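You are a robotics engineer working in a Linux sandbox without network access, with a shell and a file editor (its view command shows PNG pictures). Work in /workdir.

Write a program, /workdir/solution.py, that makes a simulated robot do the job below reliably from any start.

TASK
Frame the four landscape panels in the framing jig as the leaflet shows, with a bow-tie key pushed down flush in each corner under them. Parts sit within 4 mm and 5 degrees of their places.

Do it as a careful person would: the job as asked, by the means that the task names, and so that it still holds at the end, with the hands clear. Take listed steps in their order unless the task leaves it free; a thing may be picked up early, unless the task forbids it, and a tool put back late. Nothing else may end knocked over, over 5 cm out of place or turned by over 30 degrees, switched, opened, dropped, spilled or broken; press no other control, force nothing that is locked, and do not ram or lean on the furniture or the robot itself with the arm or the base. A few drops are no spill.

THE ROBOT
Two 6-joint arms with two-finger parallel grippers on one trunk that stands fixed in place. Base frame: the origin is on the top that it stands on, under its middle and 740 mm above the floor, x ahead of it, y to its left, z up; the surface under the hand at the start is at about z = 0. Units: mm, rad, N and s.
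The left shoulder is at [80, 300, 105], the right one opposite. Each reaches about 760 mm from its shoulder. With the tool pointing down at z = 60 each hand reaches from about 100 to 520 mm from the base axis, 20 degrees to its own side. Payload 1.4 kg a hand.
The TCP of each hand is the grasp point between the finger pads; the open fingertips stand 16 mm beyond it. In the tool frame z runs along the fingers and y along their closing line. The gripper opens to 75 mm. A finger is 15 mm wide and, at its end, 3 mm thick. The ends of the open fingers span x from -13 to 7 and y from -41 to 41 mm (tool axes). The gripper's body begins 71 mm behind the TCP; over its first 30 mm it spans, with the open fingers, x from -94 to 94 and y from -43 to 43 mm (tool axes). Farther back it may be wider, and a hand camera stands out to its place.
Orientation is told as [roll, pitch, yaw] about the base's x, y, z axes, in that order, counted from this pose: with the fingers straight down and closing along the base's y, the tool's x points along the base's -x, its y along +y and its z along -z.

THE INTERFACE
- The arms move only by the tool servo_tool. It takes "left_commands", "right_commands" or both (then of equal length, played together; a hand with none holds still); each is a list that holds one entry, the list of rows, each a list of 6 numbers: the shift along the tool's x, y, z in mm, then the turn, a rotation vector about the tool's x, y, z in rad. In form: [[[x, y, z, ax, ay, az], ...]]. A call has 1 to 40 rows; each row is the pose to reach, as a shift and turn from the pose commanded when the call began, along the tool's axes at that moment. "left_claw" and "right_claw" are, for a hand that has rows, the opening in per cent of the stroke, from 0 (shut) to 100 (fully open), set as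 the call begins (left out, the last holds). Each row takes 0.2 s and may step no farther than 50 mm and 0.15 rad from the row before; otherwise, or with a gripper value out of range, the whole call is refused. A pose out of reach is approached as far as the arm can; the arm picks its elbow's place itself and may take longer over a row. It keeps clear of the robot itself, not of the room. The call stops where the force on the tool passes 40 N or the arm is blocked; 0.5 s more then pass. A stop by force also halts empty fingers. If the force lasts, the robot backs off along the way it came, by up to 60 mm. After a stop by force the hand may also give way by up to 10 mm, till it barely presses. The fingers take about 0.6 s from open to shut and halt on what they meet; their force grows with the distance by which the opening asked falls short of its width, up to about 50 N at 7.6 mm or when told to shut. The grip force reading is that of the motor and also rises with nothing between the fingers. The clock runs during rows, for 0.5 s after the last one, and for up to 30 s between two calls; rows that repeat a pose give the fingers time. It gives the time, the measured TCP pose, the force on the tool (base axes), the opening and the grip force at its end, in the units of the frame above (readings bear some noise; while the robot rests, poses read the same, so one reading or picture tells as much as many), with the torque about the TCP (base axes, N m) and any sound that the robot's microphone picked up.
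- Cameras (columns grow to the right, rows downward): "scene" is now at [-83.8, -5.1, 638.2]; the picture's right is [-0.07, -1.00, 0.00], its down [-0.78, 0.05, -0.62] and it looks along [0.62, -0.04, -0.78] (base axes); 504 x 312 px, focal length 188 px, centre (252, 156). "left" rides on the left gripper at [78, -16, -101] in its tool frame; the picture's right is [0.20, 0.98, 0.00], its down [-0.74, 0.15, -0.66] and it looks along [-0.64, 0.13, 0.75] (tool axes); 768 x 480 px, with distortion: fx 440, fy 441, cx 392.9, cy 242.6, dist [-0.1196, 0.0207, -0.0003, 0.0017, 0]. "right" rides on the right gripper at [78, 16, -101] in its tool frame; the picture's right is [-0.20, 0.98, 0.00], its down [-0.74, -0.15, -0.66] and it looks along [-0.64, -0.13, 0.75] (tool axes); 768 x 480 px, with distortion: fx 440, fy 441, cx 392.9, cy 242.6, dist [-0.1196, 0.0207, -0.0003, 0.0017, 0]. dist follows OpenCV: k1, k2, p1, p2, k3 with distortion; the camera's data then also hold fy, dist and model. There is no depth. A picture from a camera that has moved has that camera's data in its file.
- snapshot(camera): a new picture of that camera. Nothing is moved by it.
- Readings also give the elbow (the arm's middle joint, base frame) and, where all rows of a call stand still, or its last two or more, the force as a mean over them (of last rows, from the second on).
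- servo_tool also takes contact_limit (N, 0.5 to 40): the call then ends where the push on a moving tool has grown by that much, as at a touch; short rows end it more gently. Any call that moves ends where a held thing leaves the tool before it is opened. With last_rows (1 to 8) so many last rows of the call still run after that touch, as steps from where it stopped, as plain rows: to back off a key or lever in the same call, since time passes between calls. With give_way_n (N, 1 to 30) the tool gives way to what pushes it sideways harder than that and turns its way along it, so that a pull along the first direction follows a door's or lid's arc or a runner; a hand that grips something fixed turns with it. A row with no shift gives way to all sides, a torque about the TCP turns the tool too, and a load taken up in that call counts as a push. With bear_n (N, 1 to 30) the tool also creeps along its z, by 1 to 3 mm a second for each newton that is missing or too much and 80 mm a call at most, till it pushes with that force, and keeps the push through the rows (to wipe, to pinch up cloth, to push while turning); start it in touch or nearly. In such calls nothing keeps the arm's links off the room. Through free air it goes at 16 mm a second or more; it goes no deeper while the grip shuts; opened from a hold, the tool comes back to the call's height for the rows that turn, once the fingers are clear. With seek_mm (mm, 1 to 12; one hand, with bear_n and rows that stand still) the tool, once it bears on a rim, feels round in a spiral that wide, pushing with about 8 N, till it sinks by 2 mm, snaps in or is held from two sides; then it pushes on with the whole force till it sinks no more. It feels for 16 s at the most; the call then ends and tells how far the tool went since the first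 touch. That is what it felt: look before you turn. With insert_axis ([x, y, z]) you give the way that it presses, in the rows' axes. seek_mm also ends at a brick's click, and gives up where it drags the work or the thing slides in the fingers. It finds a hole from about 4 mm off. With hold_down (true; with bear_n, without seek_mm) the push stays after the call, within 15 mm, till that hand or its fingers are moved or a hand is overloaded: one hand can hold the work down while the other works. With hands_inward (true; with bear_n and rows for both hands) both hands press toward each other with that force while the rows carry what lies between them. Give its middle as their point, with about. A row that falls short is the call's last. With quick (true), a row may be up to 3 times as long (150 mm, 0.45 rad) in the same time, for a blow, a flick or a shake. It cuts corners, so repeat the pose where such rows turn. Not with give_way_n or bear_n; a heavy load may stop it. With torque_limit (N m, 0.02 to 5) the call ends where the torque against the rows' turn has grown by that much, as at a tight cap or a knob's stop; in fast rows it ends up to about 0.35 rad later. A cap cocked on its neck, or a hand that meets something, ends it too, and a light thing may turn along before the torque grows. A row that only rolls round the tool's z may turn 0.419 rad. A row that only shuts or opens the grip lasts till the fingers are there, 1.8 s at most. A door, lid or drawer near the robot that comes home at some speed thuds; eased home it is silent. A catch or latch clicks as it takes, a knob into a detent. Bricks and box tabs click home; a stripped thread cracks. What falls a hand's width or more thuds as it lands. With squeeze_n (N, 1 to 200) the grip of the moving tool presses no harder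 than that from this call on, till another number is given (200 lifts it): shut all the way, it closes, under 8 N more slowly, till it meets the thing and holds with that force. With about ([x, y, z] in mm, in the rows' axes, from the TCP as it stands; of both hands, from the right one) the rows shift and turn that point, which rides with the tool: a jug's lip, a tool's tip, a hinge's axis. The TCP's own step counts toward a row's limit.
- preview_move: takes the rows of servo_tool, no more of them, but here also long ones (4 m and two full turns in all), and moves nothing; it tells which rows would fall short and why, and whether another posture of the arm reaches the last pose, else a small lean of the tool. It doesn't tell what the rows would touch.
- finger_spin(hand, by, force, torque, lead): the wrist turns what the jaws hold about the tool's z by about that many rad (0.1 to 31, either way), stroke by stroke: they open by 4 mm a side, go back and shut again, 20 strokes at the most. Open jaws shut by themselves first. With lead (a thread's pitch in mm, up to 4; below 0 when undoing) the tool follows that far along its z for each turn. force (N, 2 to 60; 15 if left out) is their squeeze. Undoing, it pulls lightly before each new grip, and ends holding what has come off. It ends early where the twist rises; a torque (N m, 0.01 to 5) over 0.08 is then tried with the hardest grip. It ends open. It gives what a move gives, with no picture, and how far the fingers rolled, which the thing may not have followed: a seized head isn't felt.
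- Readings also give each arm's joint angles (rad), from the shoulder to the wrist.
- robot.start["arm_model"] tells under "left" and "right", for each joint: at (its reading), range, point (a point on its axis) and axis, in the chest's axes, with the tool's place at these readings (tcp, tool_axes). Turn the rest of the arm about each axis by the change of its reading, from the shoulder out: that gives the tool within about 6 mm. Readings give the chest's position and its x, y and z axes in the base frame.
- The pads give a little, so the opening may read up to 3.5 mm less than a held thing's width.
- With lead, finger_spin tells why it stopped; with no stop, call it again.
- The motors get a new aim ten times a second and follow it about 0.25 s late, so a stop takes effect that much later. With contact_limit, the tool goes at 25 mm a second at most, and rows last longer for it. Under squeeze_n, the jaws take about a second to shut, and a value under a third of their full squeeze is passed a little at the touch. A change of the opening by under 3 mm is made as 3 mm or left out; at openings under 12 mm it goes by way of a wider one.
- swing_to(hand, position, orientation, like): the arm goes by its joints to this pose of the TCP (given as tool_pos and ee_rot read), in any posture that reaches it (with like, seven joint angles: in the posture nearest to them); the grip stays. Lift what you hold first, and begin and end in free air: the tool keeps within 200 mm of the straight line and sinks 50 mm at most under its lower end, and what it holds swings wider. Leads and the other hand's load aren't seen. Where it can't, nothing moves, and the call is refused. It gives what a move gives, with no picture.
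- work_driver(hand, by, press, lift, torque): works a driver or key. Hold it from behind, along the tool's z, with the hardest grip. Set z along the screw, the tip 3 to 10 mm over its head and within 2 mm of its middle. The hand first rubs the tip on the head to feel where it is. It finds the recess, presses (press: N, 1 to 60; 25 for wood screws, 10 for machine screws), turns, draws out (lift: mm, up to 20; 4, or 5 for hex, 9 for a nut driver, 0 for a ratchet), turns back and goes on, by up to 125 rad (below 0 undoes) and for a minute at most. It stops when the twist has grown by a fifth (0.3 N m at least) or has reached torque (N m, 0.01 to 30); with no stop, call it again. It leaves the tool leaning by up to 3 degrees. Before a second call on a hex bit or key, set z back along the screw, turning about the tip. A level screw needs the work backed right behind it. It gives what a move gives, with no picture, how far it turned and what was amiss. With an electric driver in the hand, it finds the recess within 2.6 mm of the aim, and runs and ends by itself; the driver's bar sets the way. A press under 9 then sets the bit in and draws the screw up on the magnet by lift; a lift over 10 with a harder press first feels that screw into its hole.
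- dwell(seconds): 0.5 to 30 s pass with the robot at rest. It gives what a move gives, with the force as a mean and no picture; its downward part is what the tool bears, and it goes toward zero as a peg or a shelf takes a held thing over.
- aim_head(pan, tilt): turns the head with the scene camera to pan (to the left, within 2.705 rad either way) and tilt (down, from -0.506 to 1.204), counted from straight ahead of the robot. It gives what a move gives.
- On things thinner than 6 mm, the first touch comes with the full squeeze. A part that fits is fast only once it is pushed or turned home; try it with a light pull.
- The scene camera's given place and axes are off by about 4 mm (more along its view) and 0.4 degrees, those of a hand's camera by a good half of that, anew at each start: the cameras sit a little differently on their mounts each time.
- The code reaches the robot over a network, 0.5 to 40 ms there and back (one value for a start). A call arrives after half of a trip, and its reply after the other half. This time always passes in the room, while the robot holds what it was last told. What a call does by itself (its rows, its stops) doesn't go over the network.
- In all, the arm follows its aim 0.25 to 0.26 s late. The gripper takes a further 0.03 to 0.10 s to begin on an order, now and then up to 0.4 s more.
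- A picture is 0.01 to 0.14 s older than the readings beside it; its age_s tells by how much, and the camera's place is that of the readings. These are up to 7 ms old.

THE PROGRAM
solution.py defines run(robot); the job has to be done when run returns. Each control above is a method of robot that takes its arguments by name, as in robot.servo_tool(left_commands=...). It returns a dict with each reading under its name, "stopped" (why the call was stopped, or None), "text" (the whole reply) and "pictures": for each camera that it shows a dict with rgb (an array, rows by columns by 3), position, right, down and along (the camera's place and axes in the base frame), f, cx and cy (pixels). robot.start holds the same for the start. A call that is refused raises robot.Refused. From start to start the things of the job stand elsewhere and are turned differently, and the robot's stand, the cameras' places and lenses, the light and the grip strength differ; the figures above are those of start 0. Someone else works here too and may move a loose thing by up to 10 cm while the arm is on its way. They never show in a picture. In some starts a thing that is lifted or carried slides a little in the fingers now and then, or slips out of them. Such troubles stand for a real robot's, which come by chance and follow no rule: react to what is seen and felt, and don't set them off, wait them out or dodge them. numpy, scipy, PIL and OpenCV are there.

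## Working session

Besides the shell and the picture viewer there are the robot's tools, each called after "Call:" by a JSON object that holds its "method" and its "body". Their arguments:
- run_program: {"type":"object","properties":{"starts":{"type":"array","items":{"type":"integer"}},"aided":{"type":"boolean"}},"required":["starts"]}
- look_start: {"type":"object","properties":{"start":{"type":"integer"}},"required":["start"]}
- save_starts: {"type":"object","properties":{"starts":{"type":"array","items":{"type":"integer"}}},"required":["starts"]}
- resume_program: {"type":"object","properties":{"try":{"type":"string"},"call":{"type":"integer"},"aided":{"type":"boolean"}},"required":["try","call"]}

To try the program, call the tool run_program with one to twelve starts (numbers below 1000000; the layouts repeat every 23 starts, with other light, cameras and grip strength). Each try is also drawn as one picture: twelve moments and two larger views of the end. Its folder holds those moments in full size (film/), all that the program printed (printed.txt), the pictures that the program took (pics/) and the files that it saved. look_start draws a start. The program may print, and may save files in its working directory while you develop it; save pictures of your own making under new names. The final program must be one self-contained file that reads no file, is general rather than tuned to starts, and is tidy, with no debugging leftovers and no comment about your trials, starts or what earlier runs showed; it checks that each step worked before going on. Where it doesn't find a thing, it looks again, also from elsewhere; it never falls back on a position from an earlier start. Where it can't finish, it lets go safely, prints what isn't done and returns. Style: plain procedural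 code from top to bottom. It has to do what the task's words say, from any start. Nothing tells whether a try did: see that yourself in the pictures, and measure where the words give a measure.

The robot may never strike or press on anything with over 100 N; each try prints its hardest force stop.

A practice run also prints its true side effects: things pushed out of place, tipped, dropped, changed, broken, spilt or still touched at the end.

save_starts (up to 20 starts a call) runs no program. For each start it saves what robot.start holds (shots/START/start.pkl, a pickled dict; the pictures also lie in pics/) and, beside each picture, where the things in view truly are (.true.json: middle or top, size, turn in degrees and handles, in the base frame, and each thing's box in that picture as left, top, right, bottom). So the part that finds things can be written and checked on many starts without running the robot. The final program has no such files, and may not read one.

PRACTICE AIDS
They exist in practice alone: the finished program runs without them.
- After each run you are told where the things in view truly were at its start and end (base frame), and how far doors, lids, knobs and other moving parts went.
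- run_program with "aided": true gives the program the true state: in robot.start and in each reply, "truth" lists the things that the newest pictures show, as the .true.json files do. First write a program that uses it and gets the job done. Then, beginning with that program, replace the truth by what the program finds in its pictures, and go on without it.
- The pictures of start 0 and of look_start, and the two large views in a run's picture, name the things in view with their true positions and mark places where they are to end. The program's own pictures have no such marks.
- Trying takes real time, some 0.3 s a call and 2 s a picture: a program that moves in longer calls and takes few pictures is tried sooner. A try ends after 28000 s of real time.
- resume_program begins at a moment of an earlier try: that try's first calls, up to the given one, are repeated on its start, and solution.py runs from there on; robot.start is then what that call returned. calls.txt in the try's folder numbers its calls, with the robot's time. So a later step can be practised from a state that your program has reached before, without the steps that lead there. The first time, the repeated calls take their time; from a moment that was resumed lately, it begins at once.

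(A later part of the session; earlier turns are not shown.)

```bash
cd /workdir; cat src/s8_task.py; cat dev/e50.py
```

```text
# ---------------------------------------------------------------- the three kinds of joint

def jostled():
    """Work on the frame may have shifted the rails between their blocks."""
    for rail in resting(*RAIL_HALF):
        loosen(rail, DRIFT * 0.8 * rail['placed'])


def seat_rail(robot, hand, place, option):
    """Lowers the rail between the blocks, sets it against its stops and centres it along them.

    A long rail comes down well inside the blocks. A short one comes down outside the long rails and is drawn in to their mitres."""
    kind = ARMS[hand]['held']['kind']

    def at(along, inward, height):
        return jig()['pose'] @ place @ pose([along, inward, height])

    def path(step, *stops):
        tools = [tool_of(hand)] + [tool_for(hand, at(*stop)) for stop in stops]
        return [tool for a, b in zip(tools, tools[1:]) for tool in straight(a, b, step)]
    start, top = (4, 22) if kind == 'long' else (-4, 44)
    for attempt in range(3):
        inward, swing = (4 if kind == 'long' else 1) + 2.5 * attempt, 2.5 * attempt
        line_up_over(robot, hand, lambda: at(0, start, top), (1.4, 1.7))
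        glide(robot, hand, path(7, (0, start, 17)))
        ease(robot, hand, path(2.5, (0, inward, 15), (swing, inward, 11), (-swing, inward, 7), (0, inward, 1.5)), -1.5 * UP)
        jostled()
        check_hold(robot, hand)
        height = offset_of(held_pose(hand), place)[2]
        if height < 5:
            break
        start -= 2.5 * (height > 15.5)
        slide(robot, hand, raised(tool_of(hand), max(top - height, 3)), 7)
    else:
        raise Trouble('the %s rail does not go down between the blocks' % kind)
    for _ in range(4):
        ease(robot, hand, path(1.5, (0, -1, 1.5)), -0.8 * at(0, 0, 0)[:3, 1])
        ease(robot, hand, path(1.5, (0, -1, -1.5)), -0.8 * at(0, 0, 0)[:3, 1])
        jostled()
        rail = release(robot, hand, 20)
        look(robot, hand, rail)
        miss = offset_of(rail['pose'], place)
        if not rail['seen'] or abs(miss[0]) < 0.5 and abs(miss[1]) + 100 * abs(miss[5]) < 1.0:
            break
        close_on(robot, hand, rail, option)
    if ARMS[hand]['held'] is not None:
        release(robot, hand, 20)
    return rail


def seat_of(place):
    """Where the two notches of a corner meet, going by the rails as they were last seen."""
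    nominal, halves = jig()['pose'] @ place, []
    for rail in resting(*RAIL_HALF):
        inset = NOTCH_AT / 2 ** 0.5
        ends = apply(rail['pose'], [(end * (RAIL_HALF[rail['kind']] - inset), inset - 24, LEDGE_TOP - KEY_TOP) for end in (1, -1)])
        halves += [end for end in ends if np.linalg.norm(end - nominal[:3, 3]) < 8]
    return pose(np.mean(halves, axis=0), nominal[:3, :3]) if len(halves) == 2 else nominal


def insert_key(robot, hand, place):
    """Dips one corner of the key into the long rail's notch, slides it into the notch's corner, rights it and lowers it."""
    key, side = ARMS[hand]['held'], side_of(place)

    def at(*entry):
        return seat_of(place) @ key_entry(side, *entry)

    def path(rows, start, end):
        return [tool_for(hand, at(*step)) for step in np.linspace(start, end, rows + 1)[1:]]

    def height():
        return (inverse(seat_of(place)) @ held_pose(hand))[2, 3]
    outward = seat_of(place)[:3, :3] @ unit([side, -1, 0])
    for inset in (3, 2, 4, 3):
        over, dipped = (-inset, KEY_TOP + 3, 1), (-inset, KEY_TOP - 2.5, 1)
        cornered, righted = (1, KEY_TOP - 2.5, 1), (0.5, KEY_TOP - 4.5, 0)
        line_up_over(robot, hand, lambda: at(*over), (1.3, 1.5))
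        ease(robot, hand, path(4, over, dipped), -1.2 * UP)
        ease(robot, hand, path(4, dipped, cornered), 2 * outward - 1.2 * UP)
        ease(robot, hand, path(7, cornered, righted), outward - 3 * UP)
        jostled()
        for force, swing in ((2, 0), (4, 2), (8, 3)):
            low = max(height() - 2.5, KEY_HOLD)
            stops = [seat_of(place) @ pose([0, swing * step, low]) for step in (1, 1, -1, -1, 0, 0)[-6 if swing else -2:]]
            ease(robot, hand, [tool_for(hand, stop) for stop in stops], -force * UP)
            check_hold(robot, hand)
            if height() < KEY_HOLD + 2.5 or height() < KEY_TOP - 4 and force > 4:
                return release(robot, hand, 6)
            if height() > KEY_TOP - 3 and swing:
                break
        ray = key['grip'][:3, 3] - ARMS[hand]['mount'][:3, 3]
        key['grip'] = moved(key['grip'], ray * np.clip(KEY_TOP - height(), -2, 2) / (tool_of(hand)[2, :3] @ ray))
        slide(robot, hand, raised(tool_of(hand), 8), 4)
    raise Trouble('the key does not go into its notches')


def seat_key(robot, hand, place, option):
    """Puts the key in, then pushes on its top with the fingertips until they are level with the ledge."""
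    key = insert_key(robot, hand, place)
    put(key, seat_of(place), [0.2, 0.2, 0.2, 0.005, 0.005, 0.005])

    def above():
        tips = apply(tool_of(hand), [(x, 0, FINGER_TIP - 0.7) for x in (-5.8, 6.1)])
        return np.average(tips, axis=0, weights=np.exp(tips[0, 2] - tips[:, 2])) - apply(seat_of(place), KEY_TOP * UP)
    flush = moved(tool_of(hand), -above())
    slide(robot, hand, raised(flush, 11), 4)
    set_fingers(robot, hand, 13)
    for force in (0, 0, 0, 3, 8, 14, 20, 26):
        ease(robot, hand, [raised(flush, max(above()[2] - 4, 0))] * 2, -force * UP)
        if force:
            look(robot, hand)
            if above()[2] < 1.1 + force / 14:
                return key
    forget(key)
    STATE['lost_at'] = key['pose'][:3, 3]
    raise Trouble('the key does not go down flush')


def seat_panel(robot, hand, place, option):
    """Lowers the panel onto the pointed pegs, which centre it."""
    def at(height):
        return jig()['pose'] @ place @ pose([0, 0, height])
    for _ in range(3):
        line_up_over(robot, hand, lambda: at(20), (1.0, 1.0))
        ease(robot, hand, straight(tool_of(hand), tool_for(hand, at(-2.5)), 3))
        check_hold(robot, hand)
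        if offset_of(held_pose(hand), place)[2] < 3:
            return release(robot, hand, 7)
        slide(robot, hand, raised(tool_of(hand), 12), 4)
    raise Trouble('the panel does not go down on its pegs')


# ---------------------------------------------------------------- the job

def loose_parts(kind):
    return [part for part in resting(kind) if not part['placed']]


def find(robot, kind):
    """Looks for a lost part where it was last. If none is at hand then, looks with the head camera and all over the table."""
    point, lacking = STATE.pop('lost_at', None), missing(kind)
    if point is not None and lacking:
        near, far = sorted(SIDE, key=lambda hand: np.linalg.norm(point - arm_base(hand)))
        for hand, aside in ((near, 0), (near, 0.7), (near, -0.7), (far, 0)):
            if missing(kind) >= lacking:
                inspect(robot, hand, point, 280, aside)
    if not loose_parts(kind):
        STATE['searches'] += 1
        if kind != 'key':
            survey(robot)
    for hand, spot in LOOKOUTS:
        if not loose_parts(kind):
            inspect(robot, hand, spot, 340, (-0.6, 0.6, 0)[STATE['searches'] % 3])
    if not loose_parts(kind):
        raise Trouble('no %s part can be found' % kind)


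def advance(robot, kind):
    """Makes one move toward seating a part of this kind: to its place, or to where it can be taken better."""
    find(robot, kind)
    loose, goals = loose_parts(kind), goals_for(kind)
    loose = [part for part in loose if on_jig(part) and kind != 'key'] or loose
    plan = plan_move(loose, goals) or STATE['daring'] and plan_clearing(loose, goals)
    if not plan:
        STATE['lost_at'], STATE['daring'] = loose[0]['pose'][:3, 3], STATE['daring'] + 1
        forget(loose[0])
        raise Trouble('there is no way to move the %s part as it seems to lie' % kind)
    hand, undo = plan['hand'], inverse(plan['option']['grip'])
    STATE['aim'] = hand, plan['part']['pose'] @ plan['alias'] @ undo
    if not approach(robot, plan):
        return
    pick(robot, plan)
    askew = plan['option'].get('askew', np.eye(4))
    STATE.update(aim=(hand, plan['goal'] @ askew @ undo), daring=0)
    if not plan['final']:
        set_down(robot, hand, plan['goal'], askew)
        return
    place = min(places_for(kind), key=lambda place: distance(jig()['pose'] @ place, plan['goal']))
    travel(robot, hand, hover_for(hand, tool_for(hand, plan['goal'])))
    check_hold(robot, hand)
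    part = (seat_rail if kind in RAIL_HALF else seat_key if kind == 'key' else seat_panel)(robot, hand, place, plan['option'])
    part['placed'], part['place'] = True, place
    rise(robot, hand)
    set_fingers(robot, hand, 75)
    look(robot, hand, part)
    if kind != 'key':
        confirm(robot, hand, part)


def sits_right(part):
    miss = offset_of(part['pose'], part['place'])
    reach = np.ptp(part['shape']['corners'], axis=0).max() / 2
    limit = 1.6 if part['kind'] in RAIL_HALF else 3
    return part['seen'] and abs(miss[:2]).max() < limit and abs(miss[5]) * reach < limit and abs(miss[2]) < 3 and tilt_of(part['pose']) < 0.06


def confirm(robot, hand, part):
    """A part that does not seem to sit right is looked at again from higher up, and counts as loose if it is so."""
    for aside in (0, 0.6):
        tool = vantage(hand, part['pose'][:3, 3], 280, aside)
        if sits_right(part) or tool is None:
            return
        loosen(part, [3, 3, 2, 0.03, 0.03, 0.03])
        part['placed'] = False
        travel(robot, hand, tool, 75)
        look(robot, hand, part)
        part['placed'] = sits_right(part)


def seated(kind):
    return sum(part['placed'] for part in resting(kind))


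def bring(robot, kind):
    """Seats all parts of this kind, trying anew after whatever goes wrong."""
    for _ in range(8 + 6 * COUNTS[kind]):
        STATE['aim'] = None
        try:
            if seated(kind) < COUNTS[kind]:
                advance(robot, kind)
        except (Trouble, robot.Refused) as trouble:
            print(trouble)
            STATE['failed'] += [STATE['aim']] if STATE['aim'] else []
            recover(robot)
    if seated(kind) < COUNTS[kind]:
        raise Trouble('the %s parts could not all be placed' % kind)


def prepare(robot):
    """Finds the cameras' places on the hands, then the parts, learning the arms' errors on the way."""
    for hand in SIDE:
        park(robot, hand)
        calibrate_mount(robot, hand)
    for pan, tilt in ((-0.17, 1.02), (0.0, 0.9), (-0.4, 1.0)):
        if missing('jig'):
            survey(robot, pan, tilt)
    if missing('jig'):
        raise Trouble('the jig cannot be found')
    for hand, spot in LOOKOUTS:
        try:
            inspect(robot, hand, spot)
        except (Trouble, robot.Refused) as trouble:
            print(trouble)
            recover(robot)
    STATE['surveyed'] = True


def run(robot):
    begin(robot)
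    try:
        prepare(robot)
        for kind in ORDER:
            bring(robot, kind)
    except (Trouble, robot.Refused) as trouble:
        print(trouble)
        recover(robot)
    for hand in SIDE:
        try:
            park(robot, hand)
        except (Trouble, robot.Refused) as trouble:
            print(trouble)
    undone = ['%d x %s' % (COUNTS[kind] - seated(kind), kind) for kind in ORDER if seated(kind) < COUNTS[kind]]
    print('Not placed: ' + ', '.join(undone) if undone else 'The frame is finished.')

LIMIT, WATCHDOG = 3700, 3900
RNG = None
plain_insert = insert_key


def entry3(side, out_x, out_y, height, lean_x, lean_y):
    corner = np.array([12 * side, -7, 0])
    return pose(corner + [side * out_x, -out_y, height], turn([lean_x, side * lean_y, 0])) @ pose(-corner)


def trial(robot, hand, place, index):
    key, side, arm = ARMS[hand]['held'], side_of(place), ARMS[hand]
    noise = pose(RNG.normal(0, 0.6, 3))
    mode = ['two', 'three', 'three', 'three', 'seek'][RNG.integers(5)]
    a, down, lat = [0.2, 0.3][RNG.integers(2)], [1.2, 2.5][RNG.integers(2)], [0, 1.5][RNG.integers(2)]
    option = dict(key['option'], grip=key['grip'])
    if mode != 'three' or access(hand, 'key', seat_of(place) @ entry3(side, 0, 0, KEY_TOP - 1, a, 0.11), option, obstacles(key), False) is None:
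        a = 0.2

    def seat():
        return seat_of(place) @ noise

    def height():
        return (inverse(seat_of(place)) @ held_pose(hand))[2, 3]
    axes = seat_of(place)[:3, :3]
    t0 = DBG['t']
    if mode == 'two':
        def path(rows, start, end):
            return [tool_for(hand, seat() @ key_entry(side, *step)) for step in np.linspace(start, end, rows + 1)[1:]]
        outward, inset = axes @ unit([side, -1, 0]), 3
        over, dipped = (-inset, KEY_TOP + 3, 1), (-inset, KEY_TOP - 2.5, 1)
        cornered, righted = (1, KEY_TOP - 2.5, 1), (0.5, KEY_TOP - 4.5, 0)
        line_up_over(robot, hand, lambda: seat() @ key_entry(side, *over), (1.3, 1.5))
        ease(robot, hand, path(4, over, dipped), -1.2 * UP)
        ease(robot, hand, path(4, dipped, cornered), 2 * outward - 1.2 * UP)
        ease(robot, hand, path(7, cornered, righted), outward - 3 * UP)
    elif mode == 'three':
        o = 1.0 if lat else 3.5
        stops = [(0, -3, -2.5, KEY_TOP + 3, a, 0.11, 0, 0, 0), (4, -3, -2.5, KEY_TOP - 3, a, 0.11, 0, 0, down), (2, -3, -2.5, KEY_TOP - 3, a, 0.11, 0, 0, down),
                 (4, o, -2.5, KEY_TOP - 3, a, 0.11, lat, 0, down), (1, o, -2.5, KEY_TOP - 3, a, 0.11, lat, 0, down),
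                 (5, o, -2.5, KEY_TOP - 2.5, a, 0, lat, 0, down),
                 (4, 0.3, o, KEY_TOP - 3.5, a, 0, 0, lat, down), (2, 0.3, o, KEY_TOP - 3.5, a, 0, 0, lat, down),
                 (8, 0, o, KEY_TOP - 5, 0, 0, 0, lat, 3)]
        steps = np.vstack([np.linspace(p[1:], q[1:], q[0] + 1)[1:] for p, q in zip(stops, stops[1:])])
        line_up_over(robot, hand, lambda: seat() @ entry3(side, *stops[0][1:6]), (1.3, 1.5))
        ease(robot, hand, [tool_for(hand, seat() @ entry3(side, *s[:5])) for s in steps], (steps[:, 5:] * [side, -1, -1]) @ axes.T)
    else:
        line_up_over(robot, hand, lambda: seat() @ pose([0, 0, KEY_TOP + 3]), (1.0, 1.0))
        way = -arm['command'][2, :3]
        reply = robot.servo_tool(**{hand + '_commands': [[[0.0] * 6] * 3]}, bear_n=5, seek_mm=3, insert_axis=way.tolist())
        note_reading(reply)
        say('SEEK', reply['stopped'], 'F', reply[hand + '_force'])
    jostled()
    heights = []
    if mode == 'seek':
        check_hold(robot, hand)
        heights.append(height())
        true = true_text(dict(key, pose=held_pose(hand)))
        took = DBG['t'] - t0
        note_reading(robot.servo_tool(**{hand + '_commands': [[np.r_[-way * d, 0, 0, 0].tolist() for d in (4, 8, 12, 16, 20, 24, 28, 30)]]}))
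        regain_command(robot, hand)
    else:
        for force, swing in ((2, 0), (4, 2)):
            low = max(height() - 2.5, KEY_HOLD + 2)
            stops = [seat() @ pose([0, swing * step, low]) for step in (1, 1, -1, -1, 0, 0)[-6 if swing else -2:]]
            ease(robot, hand, [tool_for(hand, stop) for stop in stops], -force * UP)
            check_hold(robot, hand)
            heights.append(height())
            true = true_text(dict(key, pose=held_pose(hand)))
            if height() < KEY_TOP - 4:
                break
        took = DBG['t'] - t0
        if height() < KEY_TOP - 4:
            here = inverse(seat_of(place)) @ held_pose(hand)
            shift, twist = RNG.normal(0, 1.0, 2), RNG.choice([-0.06, 0.06])
            ease(robot, hand, [tool_for(hand, seat_of(place) @ level(*(here[:2, 3] + shift * s), z, twist * s)) for s, z in ((0.5, 11), (1, 12), (1, 13), (1, 15), (1, 18), (1, 21))])
        else:
            slide(robot, hand, raised(tool_of(hand), 8), 4)
    say('TRIAL', index, mode, a, down, lat, hand[0], 'pitch %.0f' % np.degrees(np.arccos(-key['grip'][2, 2])), seat_of(place)[:2, 3].round(), 'noise', noise[:3, 3].round(1), 'h', np.round(heights, 1), true, 'took %.0f' % took)


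def insert_key(robot, hand, place):
    global RNG
    RNG = RNG or np.random.default_rng(int(abs(jig()['pose'][0, 3]) * 1000))
    tried = STATE.setdefault('tried', [])
    if not any(distance(place, other) < 1 for other in tried):
        tried.append(place)
        for index in range(8):
            trial(robot, hand, place, index)
    return plain_insert(robot, hand, place)
```

```bash
cd /workdir; cat src/dbg.py; cat build.sh; cat dev/d2.py; ls runs* | tail -30; ls
```

```text
# ================================================================ practice hooks
import pickle, time, copy, traceback
np.set_printoptions(precision=2, suppress=True, linewidth=220)
DBG = dict(n=0, t=0.0, truth=None, log=[], lines=[], t0=time.time())
KIND = {'framing': 'jig', 'long': 'long', 'short': 'short', 'bow-tie': 'key', 'moulding': 'board', 'picture': 'board',
        'green': 'green', 'yellow': 'yellow', 'orange': 'orange', 'blue': 'blue'}


def say(*a):
    DBG['lines'].append('%6.1f ' % DBG['t'] + ' '.join(str(x) for x in a))
    if DBG.get('live'):
        open('dbg.txt', 'a').write(DBG['lines'][-1] + '\n')


def six(d):
    return '[' + ' '.join('%.1f' % v for v in np.asarray(d) * [1, 1, 1, 57.3, 57.3, 57.3]) + ']'


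def rel(a, b):
    d = inverse(a) @ b
    return six(np.r_[d[:3, 3], turn_of(d)])


def freeze():
    things = [{k: v for k, v in t.items() if k != 'shape'} for t in THINGS]
    arms = {h: {k: (v if k != 'held' else None if v is None else [t is v for t in THINGS].index(True)) for k, v in a.items()} for h, a in ARMS.items()}
    return copy.deepcopy((things, arms, STATE))


def thaw(state):
    things, arms, st = copy.deepcopy(state)
    THINGS[:] = [dict(t, shape=SHAPES[t['kind']]) for t in things]
    for h, a in arms.items():
        ARMS[h] = dict(a, held=None if a['held'] is None else THINGS[a['held']])
    STATE.clear(); STATE.update(st)


def overlay(view, things, scale=1, colours=None):
    im = np.array(Image.fromarray(view['image'].clip(0, 255).astype(np.uint8)).resize((view['image'].shape[1] * scale, view['image'].shape[0] * scale), Image.BICUBIC))
    v = dict(view, open=np.ones_like(view['open']))
    v['open'][[0, -1]] = False; v['open'][:, [0, -1]] = False
    for i, t in enumerate(things):
        p, _ = edge_points(v if t.get('inhand') else view, apply(t['pose'], t['shape']['edges']), stack_planes([placed_planes(u['shape'], u['pose']) for u in things]), 0.8)
        u = ((project(view, p)[0] + .5) * scale).astype(int)
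        im[u[:, 1].clip(0, im.shape[0] - 1), u[:, 0].clip(0, im.shape[1] - 1)] = (0, 255, 255) if t.get('inhand') else (255, 0, 255) if t.get('seen', True) else (255, 255, 0)
    return im


class Spy:
    def __init__(self, robot):
        self.robot, self.start, self.Refused = robot, robot.start, robot.Refused
        self.calls = 0

    def __getattr__(self, name):
        def call(**kw):
            if name == 'snapshot':
                before = freeze()
            if time.time() - DBG['t0'] > globals().get('LIMIT', 3300):
                raise KeyError('out of real time')
            r = getattr(self.robot, name)(**kw)
            self.calls += 1
            DBG['t'] = r.get('t', DBG['t'])
            if name == 'snapshot':
                DBG['truth'] = r.get('truth')
                DBG['n'] = self.calls
                pic = r['pictures'][kw['camera']]
                DBG['log'].append(dict(n=self.calls, camera=kw['camera'], state=before, pic={k: v for k, v in pic.items() if k != 'rgb'}, truth=r.get('truth')))
            else:
                odd = [l for l in r['text'].splitlines() if not l.startswith(('t:', 'left_', 'right_', 'chest', 'head', 'truth', 'left joints', 'right joints'))]
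                if odd:
                    say('TEXT', self.calls, ' / '.join(odd)[:400])
            DBG['reply'] = r if name != 'snapshot' else DBG.get('reply')
            return r
        return call


def wrap_fn(name, after):
    inner = globals()[name]

    def outer(*a, **k):
        r = inner(*a, **k)
        after(r, *a, **k)
        return r
    globals()[name] = outer


def nearest_place(t):
    places = places_for(t['kind'])
    return min(((jig()['pose'] @ p if t['kind'] != 'key' else seat_of(p)) @ f for p in places for f in ([np.eye(4)] if t['kind'] != 'key' else [np.eye(4), level(0, 0, 0, np.pi)])), key=lambda p: distance(p, t['pose']) + abs(wrap(yaw_of(p) - yaw_of(t['pose']))))


def true_text(t):
    tr = DBG['truth'] or []
    for u in tr:
        if u['name'] == 'framing jig':
            DBG['jig'] = level(*u['centre'][:2], 0, np.radians(u['yaw']))
    same = [u for u in tr if KIND.get(u['name'].split()[0]) == t['kind']]
    if not same or 'jig' not in DBG:
        return ''
    u = min(same, key=lambda u: np.linalg.norm(np.array(u['centre']) - middle_of(t)))
    J = DBG['jig'] if abs(wrap(yaw_of(DBG['jig']) - yaw_of(jig()['pose']))) < 1 else DBG['jig'] @ level(0, 0, 0, np.pi)
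    P = min((J @ p for p in places_for(t['kind'])), key=lambda p: np.linalg.norm(p[:3, 3] - u['centre']))
    d = apply(inverse(P), u['centre']) - [0, 0, u['size'][2] / 2]
    return ' TRUE[%.1f %.1f %.1f t%d y%.0f]' % (*d, u['tilt'], np.degrees(wrap(2 * (np.radians(u['yaw']) - yaw_of(P)))) / 2)


def after_look(view, robot, hand, *wanted):
    arm = ARMS[hand]
    things = resting()
    txt = ' '.join('%s%.2f' % (t['kind'][:2], t['agreement']) for t in things if t.get('seen'))
    tool = tool_of(hand)
    loc = change(inverse(arm['local']) @ tool, tool)
    if arm['held'] is not None:
        t = dict(arm['held'], pose=held_pose(hand), inhand=True)
        things = things + [t]
        txt += ' | held %.2f' % t.get('agreement', -1)
        if distance(nearest_place(t), t['pose']) < 70:
            txt += ' off' + rel(nearest_place(t), t['pose'])
    for t in ([things[-1]] if arm['held'] is not None else wanted):
        if distance(nearest_place(t), t['pose']) < 30:
            txt += true_text(t)
    for t in wanted:
        if distance(nearest_place(t), t['pose']) < 12:
            txt += ' | off' + rel(nearest_place(t), t['pose'])
    say('look', DBG['n'], hand[0], 'loc' + six(loc), txt)
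    Image.fromarray(overlay(view, things)[::-1, ::-1]).save('dbg_%03d.jpg' % DBG['n'], quality=90)


def after_survey(r, robot, *a):
    say('survey', DBG['n'], ' '.join('%s(%.0f,%.0f,%.0f)' % (t['kind'][:2], *t['pose'][:2, 3], np.degrees(yaw_of(t['pose']))) for t in THINGS))


def after_plan(p, *a):
    if p:
        g = inverse(p['option']['grip'])
        say('PLAN', p['part']['kind'], p['part']['pose'][:2, 3].round(), p['hand'], 'final' if p['final'] else 'relay', p['goal'][:2, 3].round(), 'pitch %.0f' % np.degrees(np.arccos(-g[2, 2])), 'cost %.1f' % p['cost'], 'open', p['opening'])


def after_pick(r, robot, plan):
    say('picked', 'w', ARMS[plan['hand']]['width'], 'grip err', six(change(inverse(plan['option']['grip']), inverse(plan['part']['grip']))))


def after_ease(r, robot, hand, poses, force=None):
    t = ARMS[hand]['held']
    if t is not None:
        t = dict(t, pose=held_pose(hand))
        say('   ease', rel(nearest_place(t), t['pose']), 'aim', rel(nearest_place(t), poses[-1] @ t['grip']), 'F', np.array(DBG['reply'][hand + '_force']))
    else:
        say('   ease', six(change(poses[-1] @ pose([0, 0, 15]), tool_of(hand) @ pose([0, 0, 15]))), 'F', np.array(DBG['reply'][hand + '_force']))


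def checkpoint(r, robot, kind):
    say('DONE', kind, seated(kind), 'call', robot.calls)
    pickle.dump(freeze(), open('state_%d.pkl' % robot.calls, 'wb'))


def say_print(*a, real=print):
    say('PRINT', *a)
    if a and str(a[0]).startswith(('sim', 'Not', 'The')):
        real(*a)


wrap_fn('ease', after_ease)
wrap_fn('advance', checkpoint)
wrap_fn('look', after_look)
wrap_fn('survey', after_survey)
wrap_fn('plan_move', after_plan)
wrap_fn('pick', after_pick)
wrap_fn('calibrate_mount', lambda r, robot, hand: say('mount', hand, r, six(change(camera_mount(hand), ARMS[hand]['mount']))))
real_run = run


def run(robot):
    import faulthandler
    faulthandler.dump_traceback_later(globals().get('WATCHDOG', 3500), exit=True, file=open('hang.txt', 'w'))
    spy = Spy(robot)
    globals()['print'] = say_print
    DBG['live'] = True
    try:
        (globals().get('experiment') or real_run)(spy)
    except Exception:
        say(' | '.join(l.strip() for l in traceback.format_exc().splitlines() if not l.strip().startswith(('~','^','Trace')))[-420:].replace('File "solution.py", ',''))
        print('The run crashed', DBG['lines'][-1])
    for h, a in ARMS.items():
        say(h, 'errors', np.degrees(a['errors'][:6]), a['errors'][6:])
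    DBG['live'] = False
    pickle.dump(dict(log=DBG['log'], final=freeze()), open('log.pkl', 'wb'))
    open('dbg.txt', 'w').write('\n'.join(DBG['lines']) + '\n')
    faulthandler.cancel_dump_traceback_later()
    print('sim %.0f s, real %.0f s, calls %d' % (DBG['t'], time.time() - DBG['t0'], spy.calls))
#!/bin/bash
cd /workdir; cat src/s[1-9]_*.py > /tmp/core.py
if [ "$1" = final ]; then cp /tmp/core.py solution.py; else cat /tmp/core.py src/dbg.py $@ > solution.py; fi
python3 -c "exec(open('/workdir/solution.py').read())" && wc -l solution.py
import json,sys,glob,os
exec(open('/tmp/core.py').read());exec(open('/workdir/src/dbg.py').read())
def true_things(tr):
    out=[]
    for t in tr:
        k=KIND.get(t['name'].split()[0])
        if k and 'leaflet' not in t['name'] and ('board' in t['name'] or k!='board'):
            T=level(*t['centre'],np.radians(t['yaw']))@pose([0,0,-t['size'][2]/2]);out.append(dict(kind=k,shape=SHAPES[k],pose=T,tilt=t.get('tilt',0)))
    return out
def sheet(ims,out='/workdir/pics/m1.png',cols=3,scale=1.):
    h,w=ims[0].shape[:2];w=int(w*scale);h=int(h*scale)
    W=Image.new('RGB',(w*cols,h*((len(ims)+cols-1)//cols)))
    for i,im in enumerate(ims): W.paste(Image.fromarray(np.ascontiguousarray(im)).resize((w,h),Image.LANCZOS),((i%cols)*w,(i//cols)*h))
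    W.save(out)
def rundir(run): return (glob.glob(f'/workdir/runs/{run}') or glob.glob(f'/workdir/runs/{run}*'))[0]
def load(run):
    d=rundir(run);L=pickle.load(open(d+'/log.pkl','rb'));fs=sorted(f for f in glob.glob(d+'/pics/*.png') if not os.path.basename(f).startswith('000_'))
    fs.sort(key=lambda f:int(os.path.basename(f).split('_')[0]))
    fs=fs[len(fs)-len(L['log']):]
    for e,f in zip(L['log'],fs): e['file']=f
    return {e['n']:e for e in L['log']}
def pic_of(e): return dict(e['pic'],rgb=np.array(Image.open(e['file']).convert('RGB')))
class Fake:
    def __init__(s,e): s.e=e
    def snapshot(s,camera): return dict(pictures={camera:pic_of(s.e)})
030_start2
030_start20
030_start22
030_start4
030_start5
031_start0
031_start1
031_start10
031_start11
031_start13
031_start14
031_start15
031_start16
031_start19
031_start2
031_start4
031_start5
032_start0
033_start0
033_start10
033_start11
033_start14
033_start16
033_start17
033_start18
033_start19
033_start2
033_start20
033_start22
033_start4
build.sh
dbg_000.jpg
dev
pics
runs
shots
solution.py
src
start0
tab.py
```

```bash
cd /workdir; cat dev/ev.py dev/log.sh; W=700 python3 dev/ev.py 033 | cut -c1-900
```

```text
import sys,re,glob
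for r in sys.argv[1:]:
  for f in sorted(glob.glob('/workdir/runs/%s*/dbg.txt'%r)):
    out=[];
    for l in open(f):
        p=l.split()
        if len(p)<2: continue
        if p[1]=='PLAN':
            m=re.match(r'\s*(\S+) PLAN (\w+) \[\s*(-?\d+)\.\s+(-?\d+)\.\] (\w+) (\w+) \[\s*(-?\d+)\.\s+(-?\d+)\.\] pitch (\d+) cost (\S+)',l)
            t,k,x,y,h,fin,gx,gy,pi,c=m.groups()
            e='%d:%s(%s,%s)%s%s%s'%(float(t),k[:2],x,y,h[0].upper(),pi,'' if fin=='final' else '>relay')
        elif p[1]=='DONE': e='=%s#%s'%(p[3],p[5])
        elif p[1]=='STOP': e='STOP' if 'left the tool' not in l else ''
        elif p[1]=='PRINT':
            s=' '.join(p[2:])
            for a,b in [('no way to move','NOWAY'),('slipped','SLIP'),('between the blocks','NODOWN'),('into its notches','NOTCH'),('missed','MISS'),('crashed','CRASH'),('cannot be seen','UNSEEN'),('can be found','NOTFOUND'),('flush','FLUSH'),('pegs','PEGS'),('finished','FINISHED')]:
                if a in s: s=b
            e='!'+s[:70]
        else: continue
        if not e: continue
        if out and out[-1][0]==e: out[-1][1]+=1
        else: out.append([e,1])
    print(f.split('/')[3], ' '.join(e+('x%d'%n if n>1 else '') for e,n in out)[:int(__import__('os').environ.get('W',900))])
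#!/bin/bash
# usage: log.sh RUN [from_t] [to_t]
cat /workdir/runs/$1*/dbg.txt | awk -v a=${2:-0} -v b=${3:-99999} '$1>=a && $1<=b' | sed -E 's/loc\[[^]]*\] //; s/(ye|bl|gr|or|bo)[01]\.[0-9]+ ?//g; s/ (ji|lo|sh)[01]\.[0-9]+//g; s/ +/ /g' | cut -c1-${W:-170}
033_start0 85:lo(313,-394)R9 =1#62 129:lo(323,76)R17 =2#89 166:sh(477,268)L17 =1#137 243:sh(424,-553)R0 =1#141 259:sh(413,-494)R9 !SLIP 280:sh(496,-308)R90>relay =1#175 322:sh(385,-309)R34 =2#210 375:ke(193,155)R26 =1#314 621:ke(116,-530)R26 =2#416 879:ke(188,-439)R9 =3#513 1099:ke(172,288)L17>relay =3#516 1109:ke(170,290)L37>relay =3#537 1146:ke(114,78)R26 !SLIP 1219:ke(187,-200)L130>relay =3#570 1261:ke(187,-200)L130>relay =3#580 !NOWAY 1304:ke(187,-199)L130>relay !UNSEEN !NOWAY 1353:ke(144,-257)L59>relay =3#605 1378:ke(129,-176)L124>relay =3#609 1410:ke(151,-257)L60>relay =3#619 1436:ke(143,-180)L56>relay =3#623 1462:ke(140,-233)L114>relay =3#631 1530:ke(187,-201)L121>relay !there is no way for the 
033_start10 87:lo(318,-316)R9 =1#57 124:lo(313,117)R26 =2#84 163:sh(453,-539)R17 =1#127 228:sh(474,280)L0 =1#130 239:sh(477,281)L0 =2#156 277:ke(151,-589)R17 !NOTCH 582:ke(136,-24)R17 !NOTCH 895:ke(136,-23)R34 =1#546 1108:ke(152,16)R0 =2#647 1316:ke(170,-411)R17 !FLUSH 1393:ke(381,-201)R34 =3#729 !NOWAYx2 1456:ke(139,302)L32>relay =3#737 1487:ke(139,302)L32>relay !UNSEEN !NOWAY 1528:ke(139,302)L32>relay !UNSEEN !the left arm fell short of a pose 1551:ke(137,297)L23>relay =3#788 1587:ke(140,-3)R26 =4#838 1679:gr(400,-507)R9>relay =0#856 1708:gr(134,-50)L9 !PEGS !SLIP 1842:gr(279,124)R17 =1#952 1890:ye(264,305)L17 =1#976 1932:or(270,-492)R0 =1#1006 1985:bl(345,260)L9>relay =0#1025 2020:bl(134,-26)R9 !CRAS
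033_start11 84:lo(318,-317)R9 =1#57 123:lo(306,99)R17 =2#86 162:sh(449,294)L17 =1#136 243:sh(428,-480)R0 =2#177 310:ke(180,174)R26 =1#283 551:ke(202,-560)R26 =2#373 754:ke(157,274)L32>relay =2#395 !NOWAY 804:ke(114,47)R17 !MISS 837:ke(111,48)R17 =2#412 863:ke(77,35)L32>relay =2#435 894:ke(126,52)R26 =3#527 1133:ke(178,-367)R0>relay =3#549 1174:ke(110,51)L26 !MISS 1201:ke(110,49)R17 !MISS 1231:ke(110,42)L26 =3#577 1246:ke(111,27)L26 !MISS 1261:ke(111,27)R17 !MISS 1293:ke(109,26)L26 !MISS 1319:ke(108,25)L26>relay =3#638 1363:ke(138,49)R17 !MISS 1395:ke(136,50)L26 !MISS 1426:ke(136,51)R26 !MISS 1458:ke(137,52)L17>relay =3#704 1509:ke(135,51)L26 !MISS 1540:ke(135,51)R17 !MISS 1577:ke(140,38)L26 !MISS 1608:k
033_start14 82:lo(291,-395)R9 =1#68 137:lo(302,88)R17 =1#70 141:lo(298,86)R17 =2#102 193:sh(424,239)L9 =1#150 269:sh(423,-537)R9 =2#190 335:ke(160,-571)R26 =1#285 553:ke(188,-471)R17 =2#383 779:ke(201,226)R26 !NOTCH 1066:ke(133,25)R17 !MISS 1092:ke(133,25)R34 =3#612 1198:ke(92,-15)L40>relay =3#634 1244:ke(135,-23)R9 !MISS 1277:ke(135,-21)R17 !SLIP 1296:ke(140,-3)R9 !MISS 1317:ke(138,-5)R17>relay =3#675 1325:ke(137,17)R9 !MISS 1353:ke(139,18)R17>relay !MISS 1376:ke(141,29)R9 =3#704 1400:ke(92,12)L32>relay =3#730 1439:ke(135,1)R9 =4#823 1652:gr(339,-536)R9 =1#844 1681:ye(259,233)R34 =1#873 1728:or(246,-589)R9 =1#896 1763:bl(341,231)R34 =1#926 !FINISHED
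033_start16 83:lo(294,-397)R9 =1#67 134:lo(310,76)R17 =2#94 174:sh(419,-548)R26 =1#130 233:sh(429,232)L17>relay =1#150 274:sh(111,-126)R9 =2#177 325:ke(128,-20)R26 =1#275 552:ke(160,-533)R0 =2#369 770:ke(190,-455)R26 =3#467 989:ke(190,336)L0 =4#573 1216:gr(333,-541)R9 =1#597 1258:ye(262,222)R34 =0#599 1262:ye(262,220)R34 =1#622 1294:or(249,-543)R9 =1#655 1346:bl(345,221)R34 =1#684 !FINISHED
033_start17 88:lo(306,-367)R9 =1#77 155:lo(306,68)R17 =2#109 200:sh(424,224)L9 =1#148 262:sh(493,-548)R34>relay !UNSEEN 284:sh(480,-549)R17>relay =1#158 288:sh(488,-549)R26>relay =1#180 328:sh(110,-125)R0 =2#219 390:ke(141,-52)R26 =1#317 612:ke(200,-570)R26 =2#421 848:ke(191,-490)R17 =3#522 1069:ke(168,258)R129>relay =3#524 1074:ke(171,267)R34>relay =3#547 1108:ke(135,4)R9 =4#640 1312:gr(342,-510)R9 =1#663 1347:ye(258,215)R34 =1#692 1389:or(257,-508)R9 !SLIP 1414:or(302,-458)R34 =1#731 1449:bl(340,214)R34 =1#764 !FINISHED
033_start18 83:lo(313,-359)R9 =1#58 123:lo(312,65)R17 =2#92 169:sh(456,242)L17 =1#122 220:sh(436,-509)R9 =2#153 274:ke(208,169)R26 =1#278 550:ke(173,-611)R26 !UNSEEN 561:ke(176,-610)R26 =2#383 803:ke(183,254)R34 !NOTCH 1111:ke(105,77)R9 =3#567 1181:ke(142,-506)R26 !NOTCH 1447:ke(209,77)L26 !there is no way for the left arm 1497:ke(110,49)L26 !MISS 1514:ke(110,49)R26 !NOTCH 1639:ke(210,77)L26 !there is no way for the left arm 1687:ke(185,75)L26 !NOTCH !the left arm fell short of a pose 1838:ke(135,73)R26 !CRASH
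033_start19 84:lo(316,-364)R9 =0#78 152:lo(237,-150)R9 =0#126 218:lo(237,-149)R9 =0#174 284:lo(239,-149)R9 =0#221 348:lo(238,-149)R9 =0#268 413:lo(236,-149)R9 =0#316 479:lo(237,-149)R9 !SLIP 499:lo(222,-152)L26 !NODOWN 595:lo(312,73)R17 =0#415 652:lo(396,-155)R17 =0#463 723:lo(396,-148)R17 =0#511 796:lo(398,-147)R17 =0#561 869:lo(399,-148)R17 =0#609 943:lo(400,-148)R17 =0#657 1015:lo(400,-148)R17 =0#705 1088:lo(400,-148)R17 =0#753 1161:lo(401,-149)R17 =0#800 1230:lo(398,-149)R17 =0#848 1302:lo(401,-149)R17 =0#900 1381:lo(401,-148)R17 !SLIP !the long parts could not all be placed !Not placed: 2 x long, 2 x short, 4 x key, 1 x green, 1 x yellow, 1 x o
033_start2 93:lo(309,-329)R9 =1#77 160:lo(313,135)R34 =2#107 204:sh(419,300)L9 =1#144 263:sh(432,-480)R9 =2#171 309:ke(161,-563)R26 =1#280 567:ke(264,-620)R26 =2#383 803:ke(166,185)L0 =3#488 1041:ke(157,357)L12>relay =3#507 1074:ke(134,4)R0 =4#615 1324:gr(348,-473)R9 =1#638 1359:ye(250,275)L17 =1#661 1399:or(264,-473)R9 =1#687 1442:bl(335,285)L9>relay =0#706 1478:bl(135,-75)R9 =1#730 !FINISHED
033_start20 83:lo(307,-372)R9 =1#69 137:lo(316,67)R17 =2#100 183:sh(499,275)L26 =0#103 194:sh(490,265)L26 =1#151 263:sh(421,-529)R9 =2#183 316:ke(184,-412)R26 =1#276 546:ke(202,201)R34 =2#370 769:ke(195,163)L9 =3#473 981:ke(185,-626)R0 =4#573 1219:gr(339,-514)R9 =1#594 1249:ye(269,211)R34 !UNSEEN 1260:ye(268,212)L9 =1#624 1302:or(254,-512)R9 =1#647 1338:bl(352,212)R34 =1#668 !FINISHED
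033_start22 84:lo(312,-321)R9 =1#57 122:lo(321,125)R26 =2#84 164:sh(480,287)L26 =1#112 213:sh(431,-477)R0 =2#155 282:ke(206,179)R26 =1#257 516:ke(88,-501)R17 !MISS 541:ke(163,-434)R17 =2#385 780:ke(95,-491)R9 !SLIP 800:ke(69,-476)R9 !MISS 817:ke(174,263)R34 !NOTCH 1128:ke(157,-24)R0 =3#669 1367:ke(69,-474)R26 =3#671 1371:ke(73,-465)R9 =4#706 1426:gr(329,-400)R9 =1#728 1456:ye(271,270)L9 =1#756 1507:or(263,-464)R9 =1#779 1546:bl(355,271)L9>relay =0#799 1584:bl(162,-27)R9 =1#825 !FINISHED
033_start4 83:lo(329,-367)R9 =1#71 143:lo(319,81)R17 =1#73 147:lo(315,79)R26 =2#103 195:sh(429,241)L17 =0#152 273:sh(330,-33)L17 =1#196 334:sh(442,-526)R0 =2#223 379:ke(122,-583)R26 =1#321 593:ke(176,-441)R26 =2#415 813:ke(112,-15)R26 =3#517 1024:ke(195,330)L0>relay =3#539 1064:ke(135,0)R9 =4#630 1284:gr(361,-512)R9 =1#655 1321:ye(261,223)R34 =1#681 1361:or(276,-509)R9 !SLIP 1377:or(278,-507)R34 =1#714 1409:bl(347,228)R34 !PEGS 1498:bl(289,104)R9 =1#794 !FINISHED
```

```bash
cd /workdir; W=200 dev/log.sh 033_start4 1370 1470; echo; W=200 dev/log.sh 033_start10 1670 1730
```

```text
1371.2 look 687 r 
1372.6 look 689 r 
1375.6 TEXT 691 stopped in row 5 (right hand): the held thing left the tool; the commanded pose is now the measured one
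1375.6 PRINT the orange part has slipped out of the hand
1377.5 look 693 r 
1377.5 PLAN orange [ 278. -507.] right final [ 327. -184.] pitch 34 cost 1.3 open 68
1384.6 look 695 r 
1388.5 look 698 r 
1390.0 look 700 r 
1393.0 look 703 r | held 0.80
1393.0 picked w 49.5 grip err [0.0 0.2 -1.6 -0.3 -0.1 -0.1]
1396.4 look 705 r | held 0.84 off[1.0 -4.7 36.0 -0.4 0.0 0.1]
1401.8 look 708 r | held 0.91 off[-0.4 -0.4 19.0 -0.1 -0.0 0.3] TRUE[0.4 -1.0 19.4 t0 y0]
1405.3 ease [0.1 0.5 0.3 0.5 0.1 0.0] aim [-0.0 0.0 -2.5 -0.0 0.0 0.0] F [-0.5 -0.8 1.4]
1405.3 look 710 r | held 0.89 off[0.8 0.2 0.3 0.3 0.1 -0.2] TRUE[1.4 0.0 1.4 t0 y0]
1409.2 look 714 r TRUE[1.4 0.0 0.4 t0 y0] | off[0.7 2.5 -0.1 0.2 0.5 -0.0]
1409.2 DONE orange 1 call 714
1409.2 PLAN blue [347. 228.] right final [ 326. -247.] pitch 34 cost 2.8 open 68
1413.2 look 716 r 
1419.8 look 720 r 
1425.0 look 723 r 
1426.5 look 725 r 
1429.5 look 728 r | held 0.82
1429.5 picked w 49.5 grip err [-0.1 -0.6 -0.4 -0.2 -0.2 -0.2]
1433.4 look 730 r | held 0.74 off[-0.6 -6.3 35.1 -2.2 -0.4 0.2]
1441.3 look 734 r | held 0.72 off[0.7 2.2 18.9 -0.3 -0.1 -0.4] TRUE[1.2 0.0 16.4 t3 y0]
1443.9 look 736 r | held 0.75 off[0.8 -0.9 20.2 0.1 -0.1 -0.3] TRUE[1.2 -3.0 17.4 t2 y0]
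1447.4 ease [0.2 3.8 3.5 1.2 -0.4 0.1] aim [0.0 0.0 -2.5 0.0 0.0 -0.0] F [-1.3 -1.1 2.7]
1447.4 look 738 r | held 0.48 off[0.7 3.4 3.9 1.4 0.4 -0.1] TRUE[0.2 2.0 1.4 t1 y1]
1451.4 look 741 r | held 0.71 off[-0.1 1.1 18.8 0.2 -0.8 0.1] TRUE[0.2 -1.0 16.4 t2 y1]
1454.1 look 743 r | held 0.71 off[-1.1 -0.7 19.7 -0.2 -0.3 0.0] TRUE[-0.8 -2.0 17.4 t2 y1]
1461.8 look 747 r | held 0.75 off[0.4 0.3 20.0 0.0 -0.0 0.1] TRUE[0.2 -1.0 17.4 t2 y1]
1465.3 ease [0.9 3.6 3.7 1.1 -0.2 -0.1] aim [0.0 -0.0 -2.5 0.0 0.0 0.0] F [0.1 1.2 1.7]
1465.3 look 749 r | held 0.48 off[0.8 3.3 4.2 1.4 0.6 -0.2] TRUE[0.2 2.0 1.4 t1 y1]

1670.5 ease [0.9 -0.2 1.9 -0.0 -0.2 0.1] F [0.4 1.8 0.7]
1672.7 ease [1.1 0.1 1.3 0.2 -0.1 -0.1] F [-0.3 -0.3 -0.2]
1674.8 ease [-0.2 0.9 1.1 -0.0 -0.2 0.2] F [ 0.7 -1. -1.5]
1676.9 ease [-2.3 -0.2 -1.5 -0.1 0.6 -0.0] F [1.3 0.8 3.2]
1676.9 look 835 r
1679.7 look 838 r TRUE[0.7 0.2 -0.1 t0 y-1] | off[-0.1 0.3 0.0 -0.0 -0.0 -0.0]
1679.7 DONE key 4 call 838
1679.7 PLAN green [ 400. -507.] right relay [135. -50.] pitch 9 cost 3.1 open 68
1684.3 look 840 r 
1690.5 look 844 r 
1692.0 look 846 r 
1695.1 look 849 r | held 0.94
1695.1 picked w 49.3 grip err [-0.1 -0.3 -0.2 -0.0 -0.7 -0.1]
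1701.0 look 851 r | held 0.93
1708.3 look 856 r
1708.3 DONE green 0 call 856
1708.3 PLAN green [134. -50.] left final [312. -5.] pitch 9 cost 0.1 open 68
1724.7 look 859 l
```

```bash
cd /workdir; W=200 dev/log.sh 033_start10 1724 1860; echo; W=200 dev/log.sh 033_start4 1465 1560
```

```text
1724.7 look 859 l
1731.3 look 863 l
1736.5 look 866 l
1741.8 look 869 l
1743.1 look 871 l
1746.2 look 874 l | held 0.76
1746.2 picked w 49.4 grip err [0.2 -4.4 -4.1 1.1 0.2 -0.2]
1749.9 look 876 l | held 0.92 off[-6.8 -6.3 43.6 -0.3 -2.8 -0.4]
1757.9 look 880 l | held 0.93 off[-6.8 -3.7 17.0 0.3 -1.1 -0.0] TRUE[-6.2 -4.0 17.4 t1 y0]
1765.6 look 884 l | held 0.94 off[-7.0 -6.1 17.7 0.0 -0.8 0.1] TRUE[-6.2 -7.0 18.4 t1 y0]
1773.3 look 888 l | held 0.92 off[-6.6 -5.8 18.1 0.3 -0.6 -0.1] TRUE[-5.2 -6.0 18.4 t1 y0]
1776.7 ease [-6.8 -8.6 7.4 0.0 -0.8 -0.4] aim [0.0 0.0 -2.5 0.0 -0.0 -0.0] F [-1. 0. 5.3]
1776.7 look 890 l | held 0.94 off[-7.6 -6.9 7.9 0.0 -0.8 -0.3] TRUE[-7.2 -9.0 8.4 t1 y0]
1785.9 look 895 l | held 0.92 off[-5.6 -4.9 16.3 0.4 -0.4 -0.1] TRUE[-5.2 -6.0 17.4 t1 y0]
1793.7 look 899 l | held 0.94 off[-6.3 -5.2 17.8 0.6 -0.6 0.1] TRUE[-5.2 -6.0 18.4 t1 y0]
1801.3 look 903 l | held 0.94 off[-5.9 -4.6 17.6 0.6 -0.6 -0.1] TRUE[-5.2 -5.0 18.4 t1 y0]
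1804.8 ease [-7.5 -8.3 7.2 -0.2 -0.8 -0.6] aim [0.0 0.0 -2.5 0.0 -0.0 -0.0] F [ 2.6 -0.2 4.6]
1804.8 look 905 l | held 0.94 off[-8.0 -6.0 7.8 -0.3 -0.8 -0.6] TRUE[-8.2 -8.0 8.4 t1 y-1]
1814.0 look 910 l | held 0.94 off[-6.2 -6.5 16.2 0.1 -0.4 -0.2] TRUE[-5.2 -8.0 16.4 t1 y0]
1821.8 look 914 l | held 0.93 off[-6.9 -4.7 17.0 0.5 -0.7 -0.1] TRUE[-6.2 -6.0 17.4 t1 y0]
1829.5 look 918 l | held 0.94 off[-6.6 -5.0 18.6 0.6 -0.7 0.2] TRUE[-6.2 -6.0 19.4 t1 y0]
1833.0 ease [-7.5 -7.5 7.8 0.3 -0.8 -0.7] aim [0.0 0.0 -2.5 -0.0 -0.0 -0.0] F [-1. 1.5 3.4]
1833.0 look 920 l | held 0.87 off[-7.4 -7.2 8.5 -0.0 -0.8 -0.7] TRUE[-7.2 -8.0 9.4 t1 y-1]
1834.5 PRINT the panel does not go down on its pegs
1835.4 look 923 l | held 0.91 off[-20.1 -18.1 34.3 1.0 -1.6 -0.6]
1840.3 TEXT 924 stopped in row 4 (left hand): the held thing left the tool; the commanded pose is now the measured one
1840.3 PRINT the green part has slipped out of the hand
1842.9 look 926 l 
1842.9 PLAN green [279. 124.] right final [313. -5.] pitch 17 cost 0.5 open 68

1465.3 ease [0.9 3.6 3.7 1.1 -0.2 -0.1] aim [0.0 -0.0 -2.5 0.0 0.0 0.0] F [0.1 1.2 1.7]
1465.3 look 749 r | held 0.48 off[0.8 3.3 4.2 1.4 0.6 -0.2] TRUE[0.2 2.0 1.4 t1 y1]
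1474.4 look 754 r | held 0.73 off[1.8 -0.1 19.3 -0.0 -0.9 -0.1] TRUE[1.2 -1.0 16.4 t2 y1]
1477.1 look 756 r | held 0.71 off[0.1 0.0 19.9 -0.2 -0.2 -0.0] TRUE[0.2 -1.0 17.4 t2 y1]
1480.6 ease [0.2 3.1 3.9 1.2 -0.1 -0.2] aim [0.0 -0.0 -2.5 -0.0 0.0 0.0] F [-2.4 0.4 1.9]
1480.6 look 758 r | held 0.51 off[0.8 3.3 4.0 1.4 -0.1 -0.4] TRUE[0.2 2.0 1.4 t1 y0]
1482.2 PRINT the panel does not go down on its pegs
1483.1 look 761 r | held 0.76 off[0.2 4.3 41.1 2.4 0.2 -0.3]
1489.6 look 763 r | held 0.81
1498.9 look 769 r 
1498.9 PLAN blue [289. 104.] right final [ 326. -247.] pitch 9 cost 1.0 open 68
1501.9 look 771 r 
1508.0 look 775 r 
1509.5 look 777 r 
1512.5 look 780 r | held 0.93
1512.5 picked w 49.5 grip err [-0.0 1.3 -1.9 0.1 0.1 -0.1]
1516.1 look 782 r | held 0.93 off[2.2 -2.1 34.1 -0.2 -0.0 -0.5]
1521.3 look 785 r | held 0.93 off[0.4 1.1 20.9 -0.1 -0.1 0.1] TRUE[0.2 1.0 21.4 t0 y0]
1526.5 look 788 r | held 0.93 off[-0.8 -0.2 20.3 -0.0 0.1 0.2] TRUE[-0.8 0.0 20.4 t0 y0]
1530.0 ease [0.7 0.7 1.2 0.1 -0.0 0.2] aim [-0.0 -0.0 -2.5 0.0 0.0 0.0] F [-0.7 0.1 0.8]
1530.0 look 790 r | held 0.94 off[0.5 1.0 0.9 0.5 -0.1 0.3] TRUE[0.2 1.0 1.4 t1 y0]
1533.7 look 794 r TRUE[0.2 1.0 0.4 t0 y0] | off[0.3 3.0 0.3 0.2 0.2 0.3]
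1533.7 DONE blue 1 call 794
1539.8 PRINT The frame is finished.
1539.8 left errors [-0.23 0.95 -1. -2.71 -0.71 -1.35] [-2.66 -1.18 2.46]
1539.8 right errors [-0.09 0.34 0.13 -3.49 1.45 -1.65] [-2.5 3.45 3.39]
```

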